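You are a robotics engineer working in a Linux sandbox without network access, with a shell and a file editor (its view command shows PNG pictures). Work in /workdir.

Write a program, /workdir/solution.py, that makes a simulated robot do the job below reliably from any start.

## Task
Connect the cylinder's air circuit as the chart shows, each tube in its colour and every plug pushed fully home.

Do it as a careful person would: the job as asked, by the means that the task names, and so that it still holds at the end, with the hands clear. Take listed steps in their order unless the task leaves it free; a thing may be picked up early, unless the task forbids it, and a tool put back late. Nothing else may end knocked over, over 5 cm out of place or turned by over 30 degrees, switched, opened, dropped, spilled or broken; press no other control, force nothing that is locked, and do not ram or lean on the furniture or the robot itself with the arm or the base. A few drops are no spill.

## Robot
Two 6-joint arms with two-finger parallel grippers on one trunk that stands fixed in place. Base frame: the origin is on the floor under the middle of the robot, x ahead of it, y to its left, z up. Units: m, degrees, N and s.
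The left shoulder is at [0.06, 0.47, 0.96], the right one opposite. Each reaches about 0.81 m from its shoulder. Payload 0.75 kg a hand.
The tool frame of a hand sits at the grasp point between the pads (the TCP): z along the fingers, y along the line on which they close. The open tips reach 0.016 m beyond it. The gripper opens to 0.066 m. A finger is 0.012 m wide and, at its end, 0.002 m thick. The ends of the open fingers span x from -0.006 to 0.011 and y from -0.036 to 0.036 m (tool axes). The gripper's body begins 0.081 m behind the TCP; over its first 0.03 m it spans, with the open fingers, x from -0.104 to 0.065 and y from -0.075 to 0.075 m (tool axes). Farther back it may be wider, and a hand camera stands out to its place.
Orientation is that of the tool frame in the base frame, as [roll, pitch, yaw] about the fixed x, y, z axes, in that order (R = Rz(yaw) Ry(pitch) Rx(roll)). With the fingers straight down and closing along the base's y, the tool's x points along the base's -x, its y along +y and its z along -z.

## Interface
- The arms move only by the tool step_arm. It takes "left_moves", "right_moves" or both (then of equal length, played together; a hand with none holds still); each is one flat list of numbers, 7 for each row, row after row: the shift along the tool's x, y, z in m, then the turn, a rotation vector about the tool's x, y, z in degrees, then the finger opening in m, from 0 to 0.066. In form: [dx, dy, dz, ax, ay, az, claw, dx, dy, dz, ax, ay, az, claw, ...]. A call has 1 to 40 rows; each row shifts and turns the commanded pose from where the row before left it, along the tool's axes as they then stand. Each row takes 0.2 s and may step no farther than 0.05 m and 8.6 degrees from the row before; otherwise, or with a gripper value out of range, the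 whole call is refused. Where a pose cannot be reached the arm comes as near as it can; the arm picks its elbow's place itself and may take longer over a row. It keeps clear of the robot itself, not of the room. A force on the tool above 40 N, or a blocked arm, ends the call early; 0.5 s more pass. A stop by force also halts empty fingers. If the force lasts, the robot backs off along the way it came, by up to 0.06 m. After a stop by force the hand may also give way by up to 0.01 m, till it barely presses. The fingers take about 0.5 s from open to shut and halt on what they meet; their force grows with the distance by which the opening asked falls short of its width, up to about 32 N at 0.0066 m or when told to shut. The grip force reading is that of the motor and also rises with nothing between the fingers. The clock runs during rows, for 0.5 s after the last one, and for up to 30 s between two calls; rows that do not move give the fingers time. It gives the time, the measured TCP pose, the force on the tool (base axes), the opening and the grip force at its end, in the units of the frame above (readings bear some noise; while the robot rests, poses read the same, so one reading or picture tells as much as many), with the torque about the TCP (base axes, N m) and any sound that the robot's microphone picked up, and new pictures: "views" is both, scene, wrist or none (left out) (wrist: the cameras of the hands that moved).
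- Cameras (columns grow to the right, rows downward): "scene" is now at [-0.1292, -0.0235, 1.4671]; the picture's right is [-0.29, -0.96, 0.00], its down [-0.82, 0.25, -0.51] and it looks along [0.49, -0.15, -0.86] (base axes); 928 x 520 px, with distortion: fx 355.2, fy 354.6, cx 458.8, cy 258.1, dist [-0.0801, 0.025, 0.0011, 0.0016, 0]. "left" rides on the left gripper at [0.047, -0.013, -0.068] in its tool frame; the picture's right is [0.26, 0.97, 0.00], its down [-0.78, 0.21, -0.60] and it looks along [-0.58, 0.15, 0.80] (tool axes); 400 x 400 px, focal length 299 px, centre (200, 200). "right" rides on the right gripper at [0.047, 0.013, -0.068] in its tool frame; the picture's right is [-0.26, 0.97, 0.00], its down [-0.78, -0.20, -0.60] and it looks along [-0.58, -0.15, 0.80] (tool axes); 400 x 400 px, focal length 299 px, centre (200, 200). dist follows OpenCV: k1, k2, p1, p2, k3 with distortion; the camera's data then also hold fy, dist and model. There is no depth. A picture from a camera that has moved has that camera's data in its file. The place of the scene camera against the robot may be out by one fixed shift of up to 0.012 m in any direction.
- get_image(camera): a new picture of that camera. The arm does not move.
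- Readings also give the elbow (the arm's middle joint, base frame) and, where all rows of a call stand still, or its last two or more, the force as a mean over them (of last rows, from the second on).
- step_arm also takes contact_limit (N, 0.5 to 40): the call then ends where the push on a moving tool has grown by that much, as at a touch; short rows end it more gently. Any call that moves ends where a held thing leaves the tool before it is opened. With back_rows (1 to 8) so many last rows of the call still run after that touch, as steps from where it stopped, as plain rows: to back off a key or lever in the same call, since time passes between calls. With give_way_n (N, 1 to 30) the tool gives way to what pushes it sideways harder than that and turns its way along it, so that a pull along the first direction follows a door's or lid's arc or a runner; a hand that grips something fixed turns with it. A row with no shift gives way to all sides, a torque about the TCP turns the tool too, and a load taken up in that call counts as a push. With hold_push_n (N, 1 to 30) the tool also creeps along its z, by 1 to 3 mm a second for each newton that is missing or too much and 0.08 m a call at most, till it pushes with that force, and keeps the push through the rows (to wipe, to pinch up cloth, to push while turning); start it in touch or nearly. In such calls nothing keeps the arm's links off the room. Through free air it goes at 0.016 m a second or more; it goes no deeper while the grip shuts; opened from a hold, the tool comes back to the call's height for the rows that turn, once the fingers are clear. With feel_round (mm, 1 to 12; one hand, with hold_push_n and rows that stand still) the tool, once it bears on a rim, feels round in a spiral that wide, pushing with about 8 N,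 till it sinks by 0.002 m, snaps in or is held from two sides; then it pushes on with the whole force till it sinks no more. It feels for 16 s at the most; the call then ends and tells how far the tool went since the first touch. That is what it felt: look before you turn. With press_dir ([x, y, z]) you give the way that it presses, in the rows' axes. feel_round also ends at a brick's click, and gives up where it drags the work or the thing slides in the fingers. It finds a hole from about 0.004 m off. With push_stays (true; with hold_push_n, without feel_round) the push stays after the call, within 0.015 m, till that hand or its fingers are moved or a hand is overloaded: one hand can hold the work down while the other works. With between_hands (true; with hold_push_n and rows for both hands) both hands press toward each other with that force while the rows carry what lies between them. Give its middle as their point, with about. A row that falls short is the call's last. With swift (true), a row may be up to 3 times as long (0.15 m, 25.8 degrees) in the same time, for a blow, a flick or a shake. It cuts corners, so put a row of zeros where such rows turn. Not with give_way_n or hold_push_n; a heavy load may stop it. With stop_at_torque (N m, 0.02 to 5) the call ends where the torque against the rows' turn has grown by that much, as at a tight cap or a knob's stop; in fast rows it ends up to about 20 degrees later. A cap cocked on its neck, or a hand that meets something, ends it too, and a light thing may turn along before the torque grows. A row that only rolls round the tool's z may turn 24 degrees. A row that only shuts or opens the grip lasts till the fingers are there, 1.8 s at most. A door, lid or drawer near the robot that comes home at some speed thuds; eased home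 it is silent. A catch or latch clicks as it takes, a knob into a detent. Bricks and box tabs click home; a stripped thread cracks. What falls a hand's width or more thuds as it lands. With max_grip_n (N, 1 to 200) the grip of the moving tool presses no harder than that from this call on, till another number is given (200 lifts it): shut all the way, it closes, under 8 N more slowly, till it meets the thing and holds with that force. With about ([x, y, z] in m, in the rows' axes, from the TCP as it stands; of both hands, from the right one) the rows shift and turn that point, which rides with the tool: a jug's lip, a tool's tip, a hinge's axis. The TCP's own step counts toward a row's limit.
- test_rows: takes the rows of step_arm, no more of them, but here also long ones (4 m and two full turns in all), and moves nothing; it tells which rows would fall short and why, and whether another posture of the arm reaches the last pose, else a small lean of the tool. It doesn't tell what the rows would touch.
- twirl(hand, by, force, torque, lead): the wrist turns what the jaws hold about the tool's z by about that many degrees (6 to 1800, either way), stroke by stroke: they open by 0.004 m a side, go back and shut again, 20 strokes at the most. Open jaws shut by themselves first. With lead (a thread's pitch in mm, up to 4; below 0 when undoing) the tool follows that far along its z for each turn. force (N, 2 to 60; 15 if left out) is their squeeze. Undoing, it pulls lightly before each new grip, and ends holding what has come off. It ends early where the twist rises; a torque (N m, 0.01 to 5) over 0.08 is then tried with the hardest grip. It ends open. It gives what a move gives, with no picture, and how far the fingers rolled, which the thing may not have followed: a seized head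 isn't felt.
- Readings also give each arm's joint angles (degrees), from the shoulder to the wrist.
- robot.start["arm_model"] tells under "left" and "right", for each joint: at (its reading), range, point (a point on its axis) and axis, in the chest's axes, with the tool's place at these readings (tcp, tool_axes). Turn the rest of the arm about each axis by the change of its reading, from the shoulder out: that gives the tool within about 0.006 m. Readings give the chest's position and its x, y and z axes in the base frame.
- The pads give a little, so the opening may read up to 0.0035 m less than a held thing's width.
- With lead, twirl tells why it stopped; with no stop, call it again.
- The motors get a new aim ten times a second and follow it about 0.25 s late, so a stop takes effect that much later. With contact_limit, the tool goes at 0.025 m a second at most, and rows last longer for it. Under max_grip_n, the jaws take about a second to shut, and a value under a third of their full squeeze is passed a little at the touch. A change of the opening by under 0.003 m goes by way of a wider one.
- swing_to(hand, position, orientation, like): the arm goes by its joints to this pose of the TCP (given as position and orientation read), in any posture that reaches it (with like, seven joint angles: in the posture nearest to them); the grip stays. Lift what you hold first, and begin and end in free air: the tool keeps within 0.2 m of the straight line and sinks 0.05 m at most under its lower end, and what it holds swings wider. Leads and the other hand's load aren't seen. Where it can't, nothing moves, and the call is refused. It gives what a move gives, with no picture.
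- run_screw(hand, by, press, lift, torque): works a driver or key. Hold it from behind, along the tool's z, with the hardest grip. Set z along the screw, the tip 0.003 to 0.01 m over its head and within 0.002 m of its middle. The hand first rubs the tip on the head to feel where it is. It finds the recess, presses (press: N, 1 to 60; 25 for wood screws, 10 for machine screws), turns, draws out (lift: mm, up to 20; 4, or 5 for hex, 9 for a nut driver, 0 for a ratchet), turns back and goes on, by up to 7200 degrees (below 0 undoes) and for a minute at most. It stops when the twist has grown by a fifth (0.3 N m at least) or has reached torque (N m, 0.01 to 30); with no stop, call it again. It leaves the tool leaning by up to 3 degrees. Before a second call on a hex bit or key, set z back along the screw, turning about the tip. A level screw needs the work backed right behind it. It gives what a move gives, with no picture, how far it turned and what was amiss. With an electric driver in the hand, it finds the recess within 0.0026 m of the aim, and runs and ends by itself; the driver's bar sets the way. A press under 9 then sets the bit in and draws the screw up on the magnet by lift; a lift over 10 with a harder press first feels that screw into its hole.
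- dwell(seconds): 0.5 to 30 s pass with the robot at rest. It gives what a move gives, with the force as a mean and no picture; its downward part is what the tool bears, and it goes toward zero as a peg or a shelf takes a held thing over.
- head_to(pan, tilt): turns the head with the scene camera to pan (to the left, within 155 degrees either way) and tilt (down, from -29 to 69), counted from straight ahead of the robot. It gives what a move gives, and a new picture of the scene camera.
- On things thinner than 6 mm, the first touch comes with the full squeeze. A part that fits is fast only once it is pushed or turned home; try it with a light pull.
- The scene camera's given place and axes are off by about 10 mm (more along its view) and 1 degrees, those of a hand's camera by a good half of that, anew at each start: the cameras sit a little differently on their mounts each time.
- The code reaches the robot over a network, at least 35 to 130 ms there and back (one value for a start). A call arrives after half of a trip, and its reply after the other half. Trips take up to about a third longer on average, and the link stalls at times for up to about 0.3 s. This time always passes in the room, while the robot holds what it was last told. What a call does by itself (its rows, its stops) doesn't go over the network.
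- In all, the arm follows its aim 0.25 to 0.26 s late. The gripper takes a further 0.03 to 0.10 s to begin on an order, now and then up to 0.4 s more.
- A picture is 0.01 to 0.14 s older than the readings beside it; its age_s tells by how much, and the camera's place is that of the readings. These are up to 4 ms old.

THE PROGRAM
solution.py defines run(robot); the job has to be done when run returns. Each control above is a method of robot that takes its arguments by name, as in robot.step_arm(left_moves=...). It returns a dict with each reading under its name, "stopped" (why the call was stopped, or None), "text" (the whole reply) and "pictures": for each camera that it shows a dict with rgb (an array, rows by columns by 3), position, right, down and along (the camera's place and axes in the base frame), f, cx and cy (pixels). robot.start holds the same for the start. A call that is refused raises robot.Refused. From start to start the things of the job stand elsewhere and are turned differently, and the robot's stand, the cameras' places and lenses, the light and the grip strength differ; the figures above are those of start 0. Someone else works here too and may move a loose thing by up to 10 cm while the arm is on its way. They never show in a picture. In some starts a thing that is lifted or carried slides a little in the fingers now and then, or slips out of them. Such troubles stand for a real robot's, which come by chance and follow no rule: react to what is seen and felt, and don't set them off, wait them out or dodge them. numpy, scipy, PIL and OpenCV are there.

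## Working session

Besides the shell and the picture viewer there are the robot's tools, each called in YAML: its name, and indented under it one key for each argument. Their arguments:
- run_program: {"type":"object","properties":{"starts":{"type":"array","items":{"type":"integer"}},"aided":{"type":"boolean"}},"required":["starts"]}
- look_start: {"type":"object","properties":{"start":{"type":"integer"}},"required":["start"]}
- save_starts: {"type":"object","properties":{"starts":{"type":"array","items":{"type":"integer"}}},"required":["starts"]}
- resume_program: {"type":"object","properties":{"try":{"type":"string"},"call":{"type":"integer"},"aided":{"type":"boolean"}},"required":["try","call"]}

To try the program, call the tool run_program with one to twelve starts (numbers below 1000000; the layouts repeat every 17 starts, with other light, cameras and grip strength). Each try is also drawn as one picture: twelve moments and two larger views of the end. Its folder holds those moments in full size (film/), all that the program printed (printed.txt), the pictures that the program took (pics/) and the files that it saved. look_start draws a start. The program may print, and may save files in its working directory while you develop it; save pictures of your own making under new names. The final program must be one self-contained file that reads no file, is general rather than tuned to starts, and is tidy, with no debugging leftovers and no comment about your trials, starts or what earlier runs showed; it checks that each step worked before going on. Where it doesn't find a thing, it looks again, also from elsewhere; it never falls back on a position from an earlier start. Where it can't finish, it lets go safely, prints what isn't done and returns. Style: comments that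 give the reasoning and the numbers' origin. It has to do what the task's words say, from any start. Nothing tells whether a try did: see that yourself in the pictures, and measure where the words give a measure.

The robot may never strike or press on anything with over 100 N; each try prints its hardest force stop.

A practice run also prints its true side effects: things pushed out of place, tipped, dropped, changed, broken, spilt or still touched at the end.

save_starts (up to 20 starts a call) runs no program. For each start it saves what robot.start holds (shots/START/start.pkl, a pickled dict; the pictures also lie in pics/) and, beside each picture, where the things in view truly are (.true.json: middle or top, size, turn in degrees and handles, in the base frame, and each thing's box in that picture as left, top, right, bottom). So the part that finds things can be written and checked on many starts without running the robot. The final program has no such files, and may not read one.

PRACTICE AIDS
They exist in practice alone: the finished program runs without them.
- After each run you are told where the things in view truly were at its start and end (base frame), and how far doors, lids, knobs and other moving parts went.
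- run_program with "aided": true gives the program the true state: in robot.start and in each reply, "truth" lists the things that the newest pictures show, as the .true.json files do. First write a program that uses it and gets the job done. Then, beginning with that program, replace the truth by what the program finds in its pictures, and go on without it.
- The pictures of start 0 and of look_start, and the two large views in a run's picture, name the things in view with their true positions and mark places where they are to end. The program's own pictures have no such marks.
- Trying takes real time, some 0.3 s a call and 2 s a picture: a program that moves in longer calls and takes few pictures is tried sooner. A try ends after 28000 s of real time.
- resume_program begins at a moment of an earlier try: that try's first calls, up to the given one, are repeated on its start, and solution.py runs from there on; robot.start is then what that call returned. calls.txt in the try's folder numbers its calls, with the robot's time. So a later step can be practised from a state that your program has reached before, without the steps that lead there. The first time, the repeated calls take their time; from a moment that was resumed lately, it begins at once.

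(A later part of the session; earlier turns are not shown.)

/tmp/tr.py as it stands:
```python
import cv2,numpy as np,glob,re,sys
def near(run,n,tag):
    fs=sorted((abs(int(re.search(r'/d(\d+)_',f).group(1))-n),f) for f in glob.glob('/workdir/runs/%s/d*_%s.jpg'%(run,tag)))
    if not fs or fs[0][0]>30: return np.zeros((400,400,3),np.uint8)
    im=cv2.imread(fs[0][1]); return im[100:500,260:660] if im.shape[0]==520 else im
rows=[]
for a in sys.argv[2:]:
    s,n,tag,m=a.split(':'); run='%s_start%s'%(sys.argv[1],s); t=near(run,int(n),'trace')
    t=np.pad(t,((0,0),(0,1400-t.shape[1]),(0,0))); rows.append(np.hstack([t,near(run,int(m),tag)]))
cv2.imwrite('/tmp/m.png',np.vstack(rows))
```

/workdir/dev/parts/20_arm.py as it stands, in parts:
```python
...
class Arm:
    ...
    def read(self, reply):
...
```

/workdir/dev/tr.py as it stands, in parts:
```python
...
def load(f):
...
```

```bash
cd /workdir && python3 dev/seq.py 032; grep -c EXC runs/032_start*/dbg.txt; for s in 114 120 129 132; do echo "== $s"; grep -nE "MOVE.*drag|stretch|  down|shut|dragged|caught|!!|out of reach|heard: .*pop" runs/032_start$s/dbg.txt | awk '/MOVE.*drag/{p=1;c=0} p{print; c++} c>6{p=0}' | cut -c1-150 | head -70; done
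```

```text
114 hSR pXM2@97 d^*2 l+ pSM2 pSC pXM4@306 pSM4 pXM14@356 pSP2 pXM14@413 l+ pSM14 pSP1 pXA@527 l+ pSA pXM1@610 pSM1 d0 d+ p? p0 d^ d0 d^ l0 l+ pXB@1044 d^
120 hSR pXM2@122 pSM2 pSC pXM4@215 d+ pSM4 pSM14 pXP2@448 d+*2 l- l+! p- p+P R? d+ l? pSM2 R+! l? p? p0P R? d^ d+ pSR p? l-*4 l+ pSPP2 R? R+P h+ pSP1 pXA@1579 pSA pXM1@1625 h+ pSM1 p^ pXB@1724 l+ pSB
129 hSR pXM2@100 pSM2 l+ pSC pXM4@208 l?*2 d^ d+ p? d+ pSM4 h+ pSP2 pXM14@669 l^! d0 l+ pSM14 pSP1 pXA@865 pSA pSM1 pXB@944 p?*2 l? p? l? p? ln d0 l? p? l?
132 hXR@34 pSR pXM2@118 l+ pSM2 hSM4 pXC@290 p?*2 l? l- p? ln*2 p?*2 l^ l? pXM14@669 h+ pSM14 pXP2@762 d^! d^ d~ l^ d+ pSP2 pXP1@1115 pSP1 pXA@1174 p+ pSA pXM1@1303 pSM1 pXB@1373 p? d^ d+ pSB
[('R+', 2), ('R?', 3), ('d+', 10), ('d0', 4), ('d^', 10), ('d~', 1), ('h+', 4), ('hS', 4), ('hX', 1), ('l+', 10), ('l-', 6), ('l0', 1), ('l?', 10), ('l^', 3), ('ln', 3), ('p+', 2), ('p-', 1), ('p0', 2), ('p?', 15), ('pS', 35), ('pX', 26), ('p^', 1)]
runs/032_start114/dbg.txt:0
runs/032_start120/dbg.txt:0
runs/032_start129/dbg.txt:0
runs/032_start132/dbg.txt:0
== 114
76:129 MOVE red drag left M2 12.6 ('right', 90, False, 0, 0, 0, 0.02, 0.003) [-53.9  -3.2  -6.7] None
77:134   stretch [ 11.9 -12.4 -22.3] 0.47
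78:142   down [-1.6  1.4 14.2] [-15.3 -13.8  25.8]
95:161 MOVE red drag left M2 13.3 ('right', 105, False, 0, 0, 0, 0.02, 0.003) [-29.7  -6.4  -6.7] None
96:166   stretch [ 16.2 -12.2 -12.8] 0.48
97:173   down [-1.7  0.7  7.3] [-6.  -6.8 14.1]
113:207   down [-0.9 -0.9  0.1] [-1.7 -3.   3.3]
122:226   down [ 1.6 -0.7  5.7] [-12.7  -3.   13.7]
143:259   down [ 0.4 -0.1  2.5] [-1.6  1.1  6.3]
175:313   down [ 0.7 -0.5  2.3] [-9.   4.6  9. ]
375:682 MOVE blue drag right B 16.4 ('right', 90, True, 0, 15, 0, 0.02, 0.003) [70.4 30.9 63.1] None
376:687   stretch [ 29.7  -5.5 -31. ] 0.47
377:697   down [-0.4  0.4 -1.8] [-3.9 -4.5  0. ]
378:698   shut 0.0
386:718 MOVE blue drag right B 20.2 ('right', 45, False, 0, 0, 0, 0.02, 0.003) [96.2 43.3 57.5] None
387:723   stretch [ 19.5   2.4 -16.4] 0.56
388:732   down [0.6 0.3 0.5] [1.7 0.7 1.9]
389:733   shut 0.0013
390:743   dragged 0.0013 [2.1 0.5 3.1] [ 3.3  3.7 -0.9]
391:753   dragged 0.0013 [0.3 1.5 1.8] [1.4 1.  0.1]
392:766   dragged 0.0013 [3.7 5.8 7.6] [0.2 2.9 2. ]
452:871 MOVE blue drag right B 12.2 ('right', 90, False, 0, 0, 0, 0.02, 0.003) [  97.4 -144.8  -18.8] None
453:876   stretch [ 31.   11.6 -29.7] 0.51
454:884   down [ 3.6  0.  11.6] [-7.7 -5.5 18. ]
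469:903 MOVE blue drag right B 13.7 ('right', 90, True, 0, 0, 0, 0.02, 0.003) [  39.5 -187.3  -23.2] None
470:908   stretch [ 20.3 -24.3 -25.7] 0.48
471:916   down [0.4 0.6 0.6] [ 1.  -0.1  1.7]
472:917   shut 0.0007
487:938 MOVE blue drag right B 13.7 ('right', 90, False, 0, 0, 0, 0.02, 0.003) [  70.5 -164.6  -34.8] None
488:944   stretch [ 31.6  -3.7 -27.3] 0.56
489:952   down [ 0.1 -1.8  9.2] [-16.3 -12.   23.7]
512:997   down [-0.2  0.4  4.6] [-2.2 -1.5  8.2]
532:1031   down [0.8 0.1 2.2] [-2.  -0.9 10.1]
540:1050   down [0.3 0.3 0.7] [0.2 0.6 1.5]
557:1079 MOVE blue drag right B 12.1 ('right', 90, False, 0, 0, 0, 0.02, 0.003) [  18.  -117.3    4.6] None
558:1084   stretch [ -4.   17.  -21.1] 0.53
559:1088   down [ 11.5 -13.3  29.8] [-11.2 -20.5  28.2]
== 120
149:263 MOVE red drag left M4 18.5 ('left', 90, True, 0, -45, 0, 0.02, 0.003) [209.1 283.4 -15.1] None
150:268   stretch [  6.5 -15.9 -13.3] 0.53
151:276   down [ 0.6 -0.6  0.6] [-5.2  4.2  1.7]
152:277   shut 0.0017
153:289   dragged 0.0017 [ 1.1 -1.4  2.5] [ 4.9 -3.5 -0.9]
154:337   dragged 0.0017 [ 2.9 -2.5  1.9] [-5.5  4.4 -1.2]
155:349   dragged 0.0017 [ 4.2 -4.6  5.2] [ 0.9 -0.1  1.6]
230:495 MOVE yellow drag left P2 19.9 ('right', 45, True, 0, 0, 0, 0.02, 0.003) [139.3  -2.8  -6.7] None
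231:500   stretch [-2.4  2.5 -4.6] 0.48
232:507   down [ 0.2  0.3 -0. ] [-7.6 -5.5  0.6]
233:508   shut 0.0024
234:518   dragged 0.0024 [ 2.   0.2 -0.1] [6.1 4.5 0. ]
235:537   dragged 0.0024 [-0.5  1.1 -1.1] [-5.1 -8.6 -0.5]
236:545   dragged 0.0024 [ 0.3  1.3 -1.3] [ 5.1  6.2 -1.6]
249:578 MOVE yellow drag left P2 16.0 ('right', 90, True, 20, -15, 0, 0.02, 0.003) [ 80.7 -11.9   2.8] None
250:583   stretch [-4.8  4.2 -9.5] 0.47
251:591   down [-2.1 -1.5  0.2] [-3.4 -2.4 -0.1]
252:592   shut 0.0012
253:605   dragged 0.0012 [-0.1 -0.8 -0.8] [ 0.3  0.4 -3.4]
254:649   dragged 0.001 [-0.1  0.4  2.2] [5.6 3.9 0.3]
255:663   dragged 0.001 [0.8 3.  8.6] [1.6 0.8 2.2]
331:809 MOVE red drag right M2 15.1 ('right', 105, False, 0, 0, 0, 0.02, 0.003) [-15.9 -80.2  31.1] None
332:814   stretch [ 4.8  4.4 -7.7] 0.54
333:820   down [1.2 1.2 0.7] [0.9 0.2 1.5]
334:821   shut 0.0019
335:830   dragged 0.0019 [-1.   0.9  0.7] [-7.  -4.7 -0.9]
336:835   dragged 0.0019 [ 1.   0.3 -1.1] [-9.2 -4.4 -2.8]
337:848   dragged 0.0019 [4.2 2.6 5. ] [1.  0.4 1.4]
440:1057 MOVE red drag right R 12.6 ('right', 90, False, 0, -30, 0, 0.02, 0.003) [ 95.8 -22.4  -7.5] None
441:1062   stretch [ -2.    2.9 -35.5] 0.54
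442:1065   down [-18.4   1.9  39.3] [ 7.5  7.5 15.2]
462:1098 MOVE red drag right R 15.4 ('right', 105, False, 0, 0, 0, 0.02, 0.003) [ 60.2 -44.3  -8. ] None
463:1103   stretch [  0.9   5.6 -13.6] 0.55
464:1109   down [-0.8  0.6 -0.5] [-3.4 -2.8  0.5]
465:1110   shut 0.0012
466:1122   dragged 0.0012 [-0.1 -0.5 -2.3] [ 5.4  4.  -0.3]
467:1145   dragged 0.0012 [-1.8 -2.1 -1.9] [6.  2.9 0.6]
468:1158   dragged 0.0012 [ 0.9 -1.   4.4] [0.9 0.  2.2]
== 129
156:320 MOVE red drag left M4 23.1 ('left', 60, True, -20, 0, 0, 0.02, 0.003) [224.8 221.4 -44.7] None
157:325   stretch [ -2.2   0.4 -13.4] 0.53
158:336   down [-0.  -2.9 11. ] [-16.7   6.5  14.9]
169:369 MOVE red drag left M4 27.6 ('left', 45, True, 0, -45, 0, 0.02, 0.003) [183.8 154.6 -30.7] None
170:375   stretch [  3.7 -18.    3.4] 0.50
171:382   down [-1.5  0.1  1. ] [-7.1  3.   1.2]
172:383   shut 0.0019
173:392   dragged 0.0019 [ 0.2 -0.3  0.4] [ 3.8 -2.6 -1.6]
174:407   dragged 0.0019 [-0.5  0.5 -0.1] [-0.6  1.   1.6]
175:417   dragged 0.0019 [-2.1 -3.6  4.5] [ 1.5 -2.6  2.8]
200:484 MOVE red drag left M4 16.7 ('left', 75, True, 0, 0, 0, 0.02, 0.003) [159.6 181.  -28.7] None
201:489   stretch [-3.1 -0.4 -8.1] 0.40
202:500   down [ 0.  -1.2  4.5] [-11.4   4.9   9.1]
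203:501   shut 0.0026
204:515   dragged 0.0026 [-0.1  0.8 -2.5] [ 0.4  0.8 -3.5]
205:530   dragged 0.0026 [-0.6  0.9 -0.4] [-7.9  5.  -2.2]
206:543   dragged 0.0026 [ 0.  -1.4  3.3] [ 0.6 -0.6  2.4]
296:734 MOVE yellow drag left M14 22.8 ('left', 60, False, 20, 45, 0, 0.02, 0.003) [ 34.5 214.5 -16. ] None
297:739   stretch [-4.1 -8.8 -5.4] 0.50
298:744   down [3.7 7.2 4.7] [-7.6  9.2  9.6]
299:745   shut 0.0
310:782   down [-1.2 -2.   0.3] [-2.2 -0.3  3.4]
318:802   down [-1.   1.  -0.7] [-3.6  0.7  2.6]
339:836   down [-0.2  0.2  1.9] [-4.7  1.3  9.3]
499:1225 MOVE blue drag left B 18.9 ('right', 105, False, 0, -30, 0, 0.02, 0.003) [ 35.8 -78.3  44.5] None
500:1230   stretch [-35.2  -2.5 -11.8] 0.33
501:1239   down [-0.5 -1.2 -1.9] [0.7 0.6 0.6]
502:1240   shut 0.0019
503:1243   caught [ -7.3   3.3 -13.7] [-3.4  2.2 -7. ]
== 132
352:807 MOVE yellow drag left P2 14.9 ('right', 75, False, 0, 0, 0, 0.02, 0.003) [-48.5 -64.5  -6.7] None
353:813   stretch [ 0.8 -4.6 -7.5] 0.47
354:818 !! step_arm t 1543.8 stopped: stopped in row 1 (right hand): the force on the tool passed its limit at 40 N (the readings are from after the s
355:818   down [ 0.6 -2.5 10. ] [-5.1 -2.6  8.5]
370:849 MOVE yellow drag left P2 15.8 ('right', 90, False, 0, 0, 0, 0.02, 0.003) [ -41.3 -107.1   -6.7] None
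371:854   stretch [ -4.7 -10.3  -9. ] 0.39
372:860   down [1.7 0.3 8.7] [-0.4 -2.  20.4]
384:891 MOVE yellow drag left P2 17.3 ('right', 90, True, 0, 0, 0, 0.02, 0.003) [ -27.4 -106.    -6.7] None
385:896   stretch [-0.9 -6.4 -0.8] 0.53
386:902   down [-0.9  0.6  0.9] [ 1.4 -0.9 14.9]
387:904   shut 0.0025
388:916   dragged 0.0024 [-1.9  0.4 -5.3] [ 0.  -0.5 -3.7]
389:939   dragged 0.0023 [-1.3  3.  -2.7] [ 6.4  4.1 -0.4]
390:952   caught [ 3.  13.5  9.6] [3.4 9.8 5.7]
424:1020 MOVE yellow drag left P2 15.3 ('right', 90, False, 0, 0, 0, 0.02, 0.003) [  10.6 -139.2  -25.9] None
425:1025   stretch [-10.    6.5   0.5] 0.36
426:1033   down [ 3.1 -3.4  1. ] [ 2.  -2.1  2.4]
427:1034   shut 0.0023
428:1045   dragged 0.0023 [-0.8 -0.3 -4.2] [-1.4 -0.1 -3.4]
429:1060   dragged 0.0023 [0.1 1.1 1.5] [6.6 4.6 0.8]
430:1073   dragged 0.0023 [2.1 2.4 5.6] [2.3 0.7 1.4]
654:1438 MOVE blue drag left B 14.5 ('right', 105, False, 0, 0, 0, 0.02, 0.003) [   3.3 -123.4  -28.7] None
655:1443   stretch [-9.7  9.1 15. ] 0.60
656:1450   down [ 1.5 -1.8  7.8] [-2.3 -3.8 14.1]
668:1469 MOVE blue drag left B 12.0 ('right', 90, False, 0, 0, 0, 0.02, 0.003) [ -27.8 -139.1   -1.8] None
669:1474   stretch [-11.6   7.6  -8.1] 0.51
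670:1482   down [0.1 0.5 2.7] [1.9 0.4 2.9]
671:1483   shut 0.0012
672:1496   dragged 0.0012 [-1.3 -1.  -0.3] [-0.6 -0.5 -3.4]
673:1526   dragged 0.0012 [ 0.3 -0.6  0.5] [3.3 1.5 1.4]
674:1539   dragged 0.0012 [2.9 0.1 5.2] [ 1.5 -0.2  1.6]
```

```bash
cd /workdir && ls runs/032_start114/pics | sed -n '1,6p'; ls runs/032_start114/pics | wc -l; sed -n 872,884p runs/032_start114/calls.txt; sed -n '/^class View/,/def sample/p' dev/parts/40_vision.py | head -70; sed -n '/^def climb/,/^def /p' dev/parts/40_vision.py; python3 dev/mont.py 4 1 runs/032_start114/d876_stretch{A,B}.jpg runs/032_start114/d944_stretch{A,B}.jpg runs/032_start114/d687_stretch{A,B}.jpg runs/032_start114/d134_stretch{A,B}.jpg
```

```text
000_left.json
000_left.png
000_right.json
000_right.png
000_scene.json
000_scene.png
502
872 1551.5 s step_arm
873 1552.3 s step_arm
874 1552.4 s get_image
875 1553.2 s step_arm
876 1553.2 s get_image
877 1554.3 s step_arm
878 1555.1 s step_arm
879 1555.9 s step_arm
880 1556.6 s step_arm
881 1557.4 s step_arm
882 1558.2 s step_arm
883 1559.0 s step_arm
884 1559.8 s step_arm
class View:
    """A picture with its camera, whose place and axes can be corrected by a shift and a turn in its own frame."""

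    def __init__(self, picture, shift=(0, 0, 0), turn=NO_TURN):
        axes = np.column_stack([picture[key] for key in ("right", "down", "along")])
        self.place, self.axes = picture["position"] + axes @ shift, axes @ turn
        self.focal = np.array([picture["f"], picture.get("fy", picture["f"])])
        self.centre = np.array([picture["cx"], picture["cy"]]) - 0.5
        self.distortion = np.array(picture.get("dist", np.zeros(5)), float)
        rgb = picture["rgb"].astype(np.float32)
        # Bench, board and wall are grey, so the nearly grey pixels give the camera's colour cast.
        high = rgb.max(2)
        grey = (high - rgb.min(2) < 0.25 * high) & (high > 70) & (high < 245)
        if grey.sum() > 500:
            rgb /= np.median(rgb[grey] / rgb[grey].mean(1, keepdims=True), 0)
        r, g, b = np.moveaxis(rgb, 2, 0)
        self.rgb, self.light, self.edge_maps = rgb, rgb.max(2), {}
        # Each tint is about zero on grey and on the other colours, and is scaled so that on its own
        # colour it equals the brightness.
        self.tint = {"red": (r - 1.3 * g + 0.3 * b) / 0.8, "yellow": (np.minimum(r, g) - b) / 0.7,
                     "blue": (b - np.maximum(r, g)) / 0.5, "teal": (g - r - np.abs(g - b)) / 0.55,
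                     "green": (g - np.maximum(r, b)) / 0.45}

    def fill_in(self, other):
        """Takes over from a second view, from the same place, what the black fingers hide in this one."""
        hidden = other.light > self.light
        self.rgb = np.where(hidden[..., None], other.rgb, self.rgb) #D
        self.light = np.maximum(self.light, other.light)
        self.tint = {colour: np.where(hidden, other.tint[colour], tint) for colour, tint in self.tint.items()}

    def share(self, colour, blur=0.6):
        """How much of each pixel has this colour, from 0 to 1, whether in light or in shade."""
        return cv2.GaussianBlur(np.clip(self.tint[colour] / (self.light + 8), 0, 1), (0, 0), blur)

    def shares(self, colours, blur, point):
        """The share of each of these colours, blurred by a length that is taken at the distance of `point`."""
        return {colour: self.share(colour, blur / self.pixel_size(point)) for colour in colours}

    def away_from(self, colour):
        """How many pixels each lies from one of this colour. From afar, a tube gives a share of only about 0.3."""
        return cv2.distanceTransform((self.share(colour, 0.4) < 0.17).astype(np.uint8), cv2.DIST_L2, 5)

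    def edges(self, blur):
        """Crests of the colour gradient, from 0 to 1, as vectors at twice its angle, so that its sign drops out."""
        if blur not in self.edge_maps:
            # The square root evens out the grain between light and shade.
            image = cv2.GaussianBlur(np.sqrt(self.rgb + 8), (0, 0), blur)
            x, y = (cv2.Sobel(image, -1, *order) * blur / 8 for order in ((1, 0), (0, 1)))
            size = np.sqrt((x * x + y * y).sum(2)) + 1e-6
            crest = (size / (cv2.dilate(size, np.ones((3, 3))) + 0.02)) ** 2 * size / (size + 0.15)
            doubled = np.dstack([(x * x - y * y).sum(2), 2 * (x * y).sum(2)])
            self.edge_maps[blur] = doubled * (crest / size**2)[..., None]
        return self.edge_maps[blur]

    def project(self, points):
        local = (points - self.place) @ self.axes
        x, y = np.moveaxis(local[..., :2] / np.maximum(local[..., 2:], 1e-3), -1, 0)
        if self.distortion.any():
            k1, k2, p1, p2, k3 = self.distortion
            rr = x * x + y * y
            radial = 1 + rr * (k1 + rr * (k2 + rr * k3))
            x, y = (x * radial + 2 * p1 * x * y + p2 * (rr + 2 * x * x),
                    y * radial + p1 * (rr + 2 * y * y) + 2 * p2 * x * y)
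        return np.stack([x, y], -1) * self.focal + self.centre

    def shows(self, pixels, margin=0):
        return np.all((margin <= pixels) & (pixels <= np.array(self.light.shape[::-1]) - 1 - margin), -1)

    def sample(self, image, points):
def climb(score, spread, stages, firmness, count=600):
    """Parameters near zero that give the best score, found by the cross-entropy method.

    `score` takes rows of parameters and a stage, from coarse to fine. `spread` is how far each
    parameter is expected from zero; straying by that much costs `firmness` of the score.
    """
    random = np.random.default_rng(0)
    mean, scatter = np.zeros(len(spread)), np.eye(len(spread))
    for stage in stages:
        guesses = random.multivariate_normal(mean, scatter, count, method="cholesky")
        value = score(guesses * spread, stage) - firmness * (guesses**2).sum(1)
        best = guesses[np.argsort(-value)[:count // 12]] - mean
        mean, scatter = mean + best.mean(0), 0.75 * best.T @ best / len(best) + 0.25 * scatter
    return mean * spread


def camera_shift(view, place, axes, gap):
```

View /tmp/m.png

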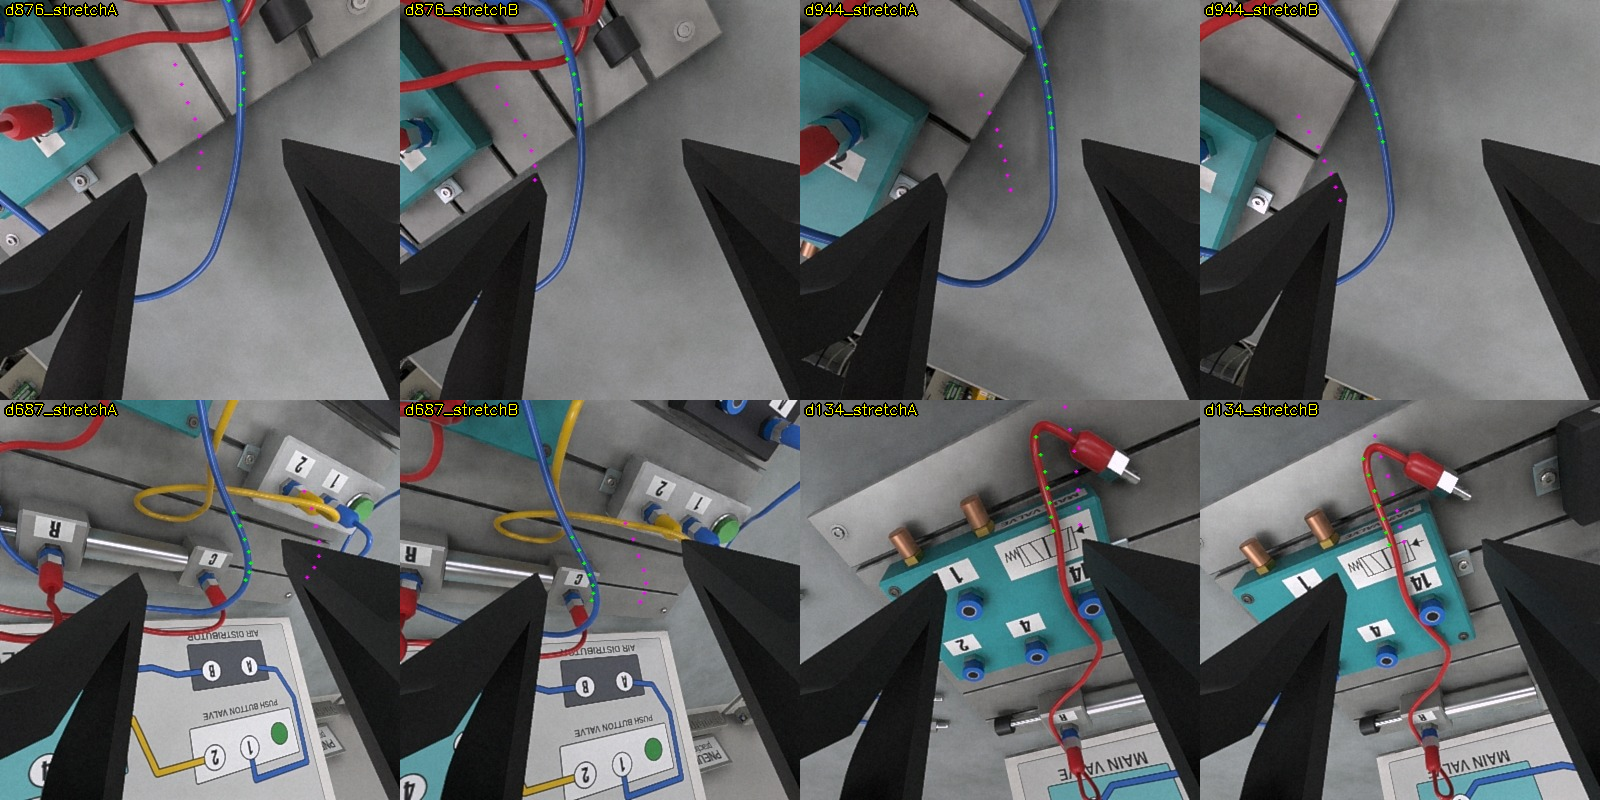

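```bash
cd /workdir && ls runs/032_start114/pics | grep -E "^0?87[0-9]" ; cat runs/032_start114/pics/874_right.json | head -30; cat > /tmp/st.py <<'E'
import cv2,numpy as np,json,re,glob,sys
def cam(f):
    j=json.load(open(f[:-4]+'.json')); return np.array(j['position']),np.column_stack([j[k] for k in('right','down','along')]),j['f']
for s in (114,120,129,132):
  R='/workdir/runs/032_start%d/'%s
  for l in open(R+'dbg.txt'):
    if '  stretch' not in l: continue
    n=int(l.split()[0]); fs=[glob.glob(R+'pics/%03d_*.png'%k) for k in(n-2,n)]
    if not all(fs): continue
    fa,fb=fs[0][0],fs[1][0]; A,B=(cv2.imread(f,0) for f in(fa,fb)); (pa,Ra,f),(pb,Rb,_)=cam(fa),cam(fb)
    sift=cv2.SIFT_create(contrastThreshold=0.02); ka,da=sift.detectAndCompute(A,None); kb,db=sift.detectAndCompute(B,None)
    M=[m for m,k in cv2.BFMatcher().knnMatch(da,db,k=2) if m.distance<0.7*k.distance]
    ua=np.array([ka[m.queryIdx].pt for m in M]); ub=np.array([kb[m.trainIdx].pt for m in M])
    ok=np.linalg.norm(ua-ub,axis=1)>4; ua,ub=ua[ok],ub[ok]
    if len(ua)<15: continue
    K=np.array([[f,0,199.5],[0,f,199.5],[0,0,1]])
    ra=np.c_[(ua-199.5)/f,np.ones(len(ua))]@Ra.T; rb=np.c_[(ub-199.5)/f,np.ones(len(ua))]@Rb.T
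    Z=[];D=[]
    for a,b in zip(ra,rb):
        t=np.linalg.lstsq(np.c_[a,-b],pb-pa,rcond=None)[0]; Z.append((pa+a*t[0])[2]); D.append(t[0])
    Z,D=np.array(Z),np.array(D); near=(D>0)&(D<0.3)
    print(s,n,l.split('stretch')[1].strip(),'base %.0f'%(1000*np.linalg.norm(pb-pa)),'n',near.sum(),'z quartiles',np.percentile(Z[near],[10,30,50,70,90]).round(3) if near.sum()>4 else '')
E
python3 /tmp/st.py; grep -h "^ *[0-9]* bench" runs/032_start*/dbg.txt | cut -c1-200
```

```text
870_left.json
870_left.png
875_right.json
875_right.png
877_right.json
877_right.png
114 723 [ 19.5   2.4 -16.4] 0.56 base 1 n 7 z quartiles [1.118 1.124 1.125 1.125 1.125]
 33 bench [ 0.383 -0.066  0.791] scene error [19.8 24.8  0. ] [array([ 3.5, -3.1, -1.3]), array([-3.5,  3.1,  4. ])]
 39 bench [ 0.483 -0.071  0.791] scene error [ -4.1 -20.6   0. ] [array([ 1.1, -1. ,  0.2]), array([-1.1,  1. ,  2.8])]
 33 bench [0.482 0.029 0.791] scene error [-3.9  5.2  0. ] [array([ 0.6, -0.5, -0.1]), array([-0.6,  0.5,  1.9])]
 33 bench [ 0.483 -0.122  0.791] scene error [ 8.1 -8.   0. ] [array([ 0.8, -0.1,  0.6]), array([-0.8,  0.1,  0.1])]cat: runs/032_start114/pics/874_right.json: No such file or directory
```

```bash
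cd /workdir && sed -i 's/for k in(n-2,n)/for k in(n-1,n+1)/' /tmp/st.py && python3 /tmp/st.py
```

```text
114 876 [ 31.   11.6 -29.7] 0.51 base 1 n 12 z quartiles [1.106 1.121 1.126 1.126 1.126]
132 896 [-0.9 -6.4 -0.8] 0.53 base 1 n 10 z quartiles [1.082 1.108 1.118 1.121 1.127]
132 1443 [-9.7  9.1 15. ] 0.60 base 681 n 3 z quartiles 
```

```bash
cd /workdir && python3 - <<'E'
s=open('/tmp/st.py').read()
s=s.replace("fs=[glob.glob(R+'pics/%03d_*.png'%k) for k in(n-1,n+1)]","fs=[[find(R,n,t)] for t in 'AB']")
s=s.replace("for s in (114","""import functools
@functools.cache
def allp(R): return {f:cv2.resize(cv2.imread(f,0),(50,50),interpolation=cv2.INTER_AREA).astype(float) for f in glob.glob(R+'pics/*_[lr]*.png')}
def find(R,n,t):
    a=cv2.resize(cv2.imread(R+'d%03d_stretch%s.jpg'%(n,t),0),(50,50),interpolation=cv2.INTER_AREA).astype(float)
    return min(allp(R),key=lambda f:np.abs(allp(R)[f]-a).mean())
for s in (114""")
s=s.replace("print(s,n,","print(s,n,fa[-14:-4],")
open('/tmp/st.py','w').write(s)
E
python3 /tmp/st.py
```

```text
114 134 /155_right [ 11.9 -12.4 -22.3] 0.47 base 35 n 94 z quartiles [0.742 0.751 0.766 0.781 0.851]
114 166 /190_right [ 16.2 -12.2 -12.8] 0.48 base 36 n 88 z quartiles [0.752 0.767 0.773 0.785 0.855]
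114 687 /729_right [ 29.7  -5.5 -31. ] 0.47 base 35 n 65 z quartiles [0.731 0.752 0.768 0.798 0.929]
114 723 /765_right [ 19.5   2.4 -16.4] 0.56 base 38 n 56 z quartiles [0.732 0.747 0.758 0.769 0.887]
114 876 /920_right [ 31.   11.6 -29.7] 0.51 base 34 n 30 z quartiles [0.696 0.714 0.734 0.783 0.861]
114 908 /952_right [ 20.3 -24.3 -25.7] 0.48 base 36 n 10 z quartiles [0.627 0.722 0.724 0.733 0.753]
114 944 /988_right [ 31.6  -3.7 -27.3] 0.56 base 39 n 10 z quartiles [0.727 0.731 0.742 0.874 0.886]
114 1084 1129_right [ -4.   17.  -21.1] 0.53 base 39 n 18 z quartiles [0.672 0.696 0.715 0.772 0.892]
120 268 s/302_left [  6.5 -15.9 -13.3] 0.53 base 33 n 30 z quartiles [0.747 0.759 0.763 0.786 0.85 ]
120 500 /539_right [-2.4  2.5 -4.6] 0.48 base 39 n 60 z quartiles [0.778 0.785 0.786 0.835 0.86 ]
120 583 /623_right [-4.8  4.2 -9.5] 0.47 base 37 n 33 z quartiles [0.755 0.784 0.788 0.834 0.883]
120 814 /856_right [ 4.8  4.4 -7.7] 0.54 base 39 n 28 z quartiles [0.775 0.787 0.788 0.837 0.9  ]
120 1062 1106_right [ -2.    2.9 -35.5] 0.54 base 40 n 16 z quartiles [0.769 0.784 0.807 0.83  0.856]
120 1103 1147_right [  0.9   5.6 -13.6] 0.55 base 32 n 21 z quartiles [0.76  0.786 0.787 0.794 0.855]
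129 325 s/361_left [ -2.2   0.4 -13.4] 0.53 base 34 n 16 z quartiles [0.607 0.71  0.747 0.778 0.834]
129 375 s/413_left [  3.7 -18.    3.4] 0.50 base 38 n 25 z quartiles [0.757 0.757 0.76  0.82  0.832]
129 489 s/530_left [-3.1 -0.4 -8.1] 0.40 base 36 n 61 z quartiles [0.749 0.761 0.79  0.831 0.85 ]
129 739 s/783_left [-4.1 -8.8 -5.4] 0.50 base 34 n 48 z quartiles [0.756 0.759 0.762 0.785 0.789]
129 1230 1275_right [-35.2  -2.5 -11.8] 0.33 base 41 n 34 z quartiles [0.753 0.761 0.769 0.777 0.785]
132 813 /862_right [ 0.8 -4.6 -7.5] 0.47 base 36 n 62 z quartiles [0.779 0.783 0.784 0.786 0.817]
132 854 /903_right [ -4.7 -10.3  -9. ] 0.39 base 36 n 13 z quartiles [0.774 0.781 0.785 0.793 0.877]
132 896 /945_right [-0.9 -6.4 -0.8] 0.53 base 37 n 44 z quartiles [0.763 0.783 0.785 0.788 0.842]
132 1025 1074_right [-10.    6.5   0.5] 0.36 base 33 n 15 z quartiles [0.739 0.752 0.753 0.756 0.815]
132 1443 1493_right [-9.7  9.1 15. ] 0.60 base 34 n 15 z quartiles [0.782 0.782 0.783 0.811 0.849]
132 1474 1524_right [-11.6   7.6  -8.1] 0.51 base 34 n 13 z quartiles [0.763 0.77  0.787 0.833 0.869]
```

```bash
cd /workdir && awk '$1>=290 && $1<=640' runs/032_start132/dbg.txt | grep -E "trace|option|MOVE|grasp|down" | cut -c1-150; echo; awk '$1>=944' runs/032_start129/dbg.txt | grep -E "trace|option|MOVE|grasp|down" | cut -c1-150; python3 /tmp/tr.py 032 132:325:scene_red:300 129:990:scene_blue:960
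```

```text
290 MOVE red plug in right C 4.5 ('right', 66, False, -10, -8, 0, 0.026, 0.003) [  58.7 -265.9  -44.7] None
292   grasp ('right', 66, False, -10, -8, 0, 0.026, 0.003)
298   down [1.4 1.4 2.5] [9.2 1.1 0.3]
336   trace miss 0.3 end [ 62.9 237.3 -22. ] to true plug 38.3
336 MOVE red plug in right C 28.7 ('right', 55, False, -10, 0, 0, 0.026, 0.003) [ 86.  -72.8 -28.7] None
361   trace miss 0.4 end [ 62.7 243.3 -19.2] to true plug 40.8
361 MOVE red plug in right C 19.0 ('right', 61, False, 20, 0, 0, 0.026, 0.003) [  99.5 -184.4  -44.7] None
393   trace miss 0.5 end [ 64.7 245.7 -20.3] to true plug 42.5
393 MOVE red lay down right C 31.0 ('right', 90, False, 0, 0, -0.019, 0.014, 0.002) [ 48.5 -98.6 -28.7] None
425   trace miss 0.2 end [ 59.8 237.9 -16. ] to true plug 39.6
425 MOVE red lay down right C 32.0 ('right', 90, True, 0, 12, 0, 0.019, 0.002) [ 71.4 -37.8 -28.7] None
427   grasp ('right', 90, True, -12, 0, 0.0255, 0.014, 0.002)
453   trace miss 0.3 end [ 62.2 236.8 -20.2] to true plug 39.5
453 MOVE red plug in right C 28.0 ('right', 66, False, -10, 0, 0, 0.026, 0.003) [ 79.1 -60.6 -28.7] None
485   trace miss 0.7 end [ 58.9 238.5 -14.1] to true plug 41.1
485 MOVE red lay down right C 33.5 ('right', 90, False, -12, -12, -0.019, 0.014, 0.002) [ 49.6 -42.6 -28.7] None
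487   grasp None
517   trace miss 0.1 end [ 63.4 245.1 -20.7] to true plug 41.8
517 MOVE red lay down right C 32.3 ('right', 75, False, -10, -8, 0, 0.026, 0.003) [ 95.6 -16.8 -28.7] None
519   grasp None
551   trace miss 0.1 end [ 65.  245.7 -21.4] to true plug 42.9
551 MOVE red plug in right C 34.0 ('right', 55, False, -20, 0, 0, 0.026, 0.003) [ 91.1 -94.9 -28.7] None
583   trace miss 0.2 end [ 64.9 247.  -23.2] to true plug 42.4
583 MOVE red plug in right C 29.2 ('right', 66, False, -28, -8, 0, 0.026, 0.003) [  32.8 -102.1   -6.7] None
615   trace miss 0.4 end [ 64.2 240.8 -24.1] to true plug 39.7
615 MOVE red lay down right C 32.5 ('right', 90, False, -12, 0, -0.019, 0.014, 0.002) [ 32.7 -53.4  -6.7] None
617   grasp ('right', 90, False, -12, 0, -0.019, 0.014, 0.002)
632   down [-12.3  -8.3  13.3] [3.9 2.8 0.5]

944 MOVE blue plug in right B 0.0 ('right', 55, False, 0, 0, 0, 0.026, 0.003) [  -7.2 -375.8  -44.7] None
946   grasp ('right', 55, False, 0, 0, 0, 0.026, 0.003)
951   down [0.4 0.5 0.2] [-0.8  0.1  5.7]
989   trace miss 4.3 end [ 17.7 -65.   57.8] to true plug 67.3
989 MOVE blue plug in left B 29.2 ('left', 66, False, 10, 8, 0, 0.026, 0.003) [ 86.  222.4 -28.7] None
1023   trace miss 4.5 end [ 21.7 -68.4  56.4] to true plug 69.0
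1023 MOVE blue plug in left B 31.9 ('left', 66, False, 20, 0, 0, 0.026, 0.003) [ 96.5 281.6 -44.7] None
1057   trace miss 4.3 end [ 18.3 -66.8  58. ] to true plug 67.8
1057 MOVE blue lay down right B 34.0 ('right', 90, False, -12, 24, 0.0255, 0.014, 0) [ 33.6 -60.4  -6.7] None
1089   trace miss 3.8 end [ 12.6 -64.2  63.6] to true plug 68.6
1089 MOVE blue plug in left B 21.2 ('left', 64, False, 20, 8, 0, 0.026, 0.003) [118.3 260.7 -44.7] None
1123   trace miss 4.5 end [ 11.2 -62.   65.3] to true plug 69.3
1123 MOVE blue lay down right B 46.3 ('right', 75, False, -12, -12, -0.019, 0.014, 0.002) [ 55.8 -83.8 -28.7] None
1157   trace miss 4.7 end [ 13.8 -63.9  60.6] to true plug 66.9
1157 MOVE blue plug in left B 28.5 ('left', 55, False, 0, 0, 0, 0.026, 0.003) [ 56.6 203.  -28.7] None
1191   trace miss 5.8 end [ 12.  -64.9  63.3] to true plug 68.0
1191 MOVE blue lay down right B 37.6 ('right', 75, True, 12, 0, 0, 0.019, -0.003) [ 12.8 -44.5  -6.7] None
1193   grasp None
1225   trace miss 4.9 end [ 10.7 -64.2  63.1] to true plug 67.1
1225   option 39 right miss 1.5 room 29 cost 18.9
1225 MOVE blue drag left B 18.9 ('right', 105, False, 0, -30, 0, 0.02, 0.003) [ 35.8 -78.3  44.5] None
1239   down [-0.5 -1.2 -1.9] [0.7 0.6 0.6]
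1277   trace miss 5.5 end [29.1 12.3  1.7] to true plug 52.2
1277 MOVE blue lay down right B 20.4 ('right', 90, True, -12, -24, -0.019, 0.014, 0.002) [ 32.6 -47.5  -6.7] None
1311   trace miss 2.6 end [ 15.7 -64.6  63.1] to true plug 70.1
1311 MOVE blue plug in left B 35.9 ('left', 55, False, 0, 0, 0, 0.026, 0.003) [160.  219.9 -28.7] None
1347   trace miss 2.2 end [ 16.8 -62.6  61.7] to true plug 69.7
1347 MOVE blue lay down right B 36.2 ('right', 105, True, -10, 8, 0, 0.026, 0.003) [  96.5 -124.    -6.7] None
```

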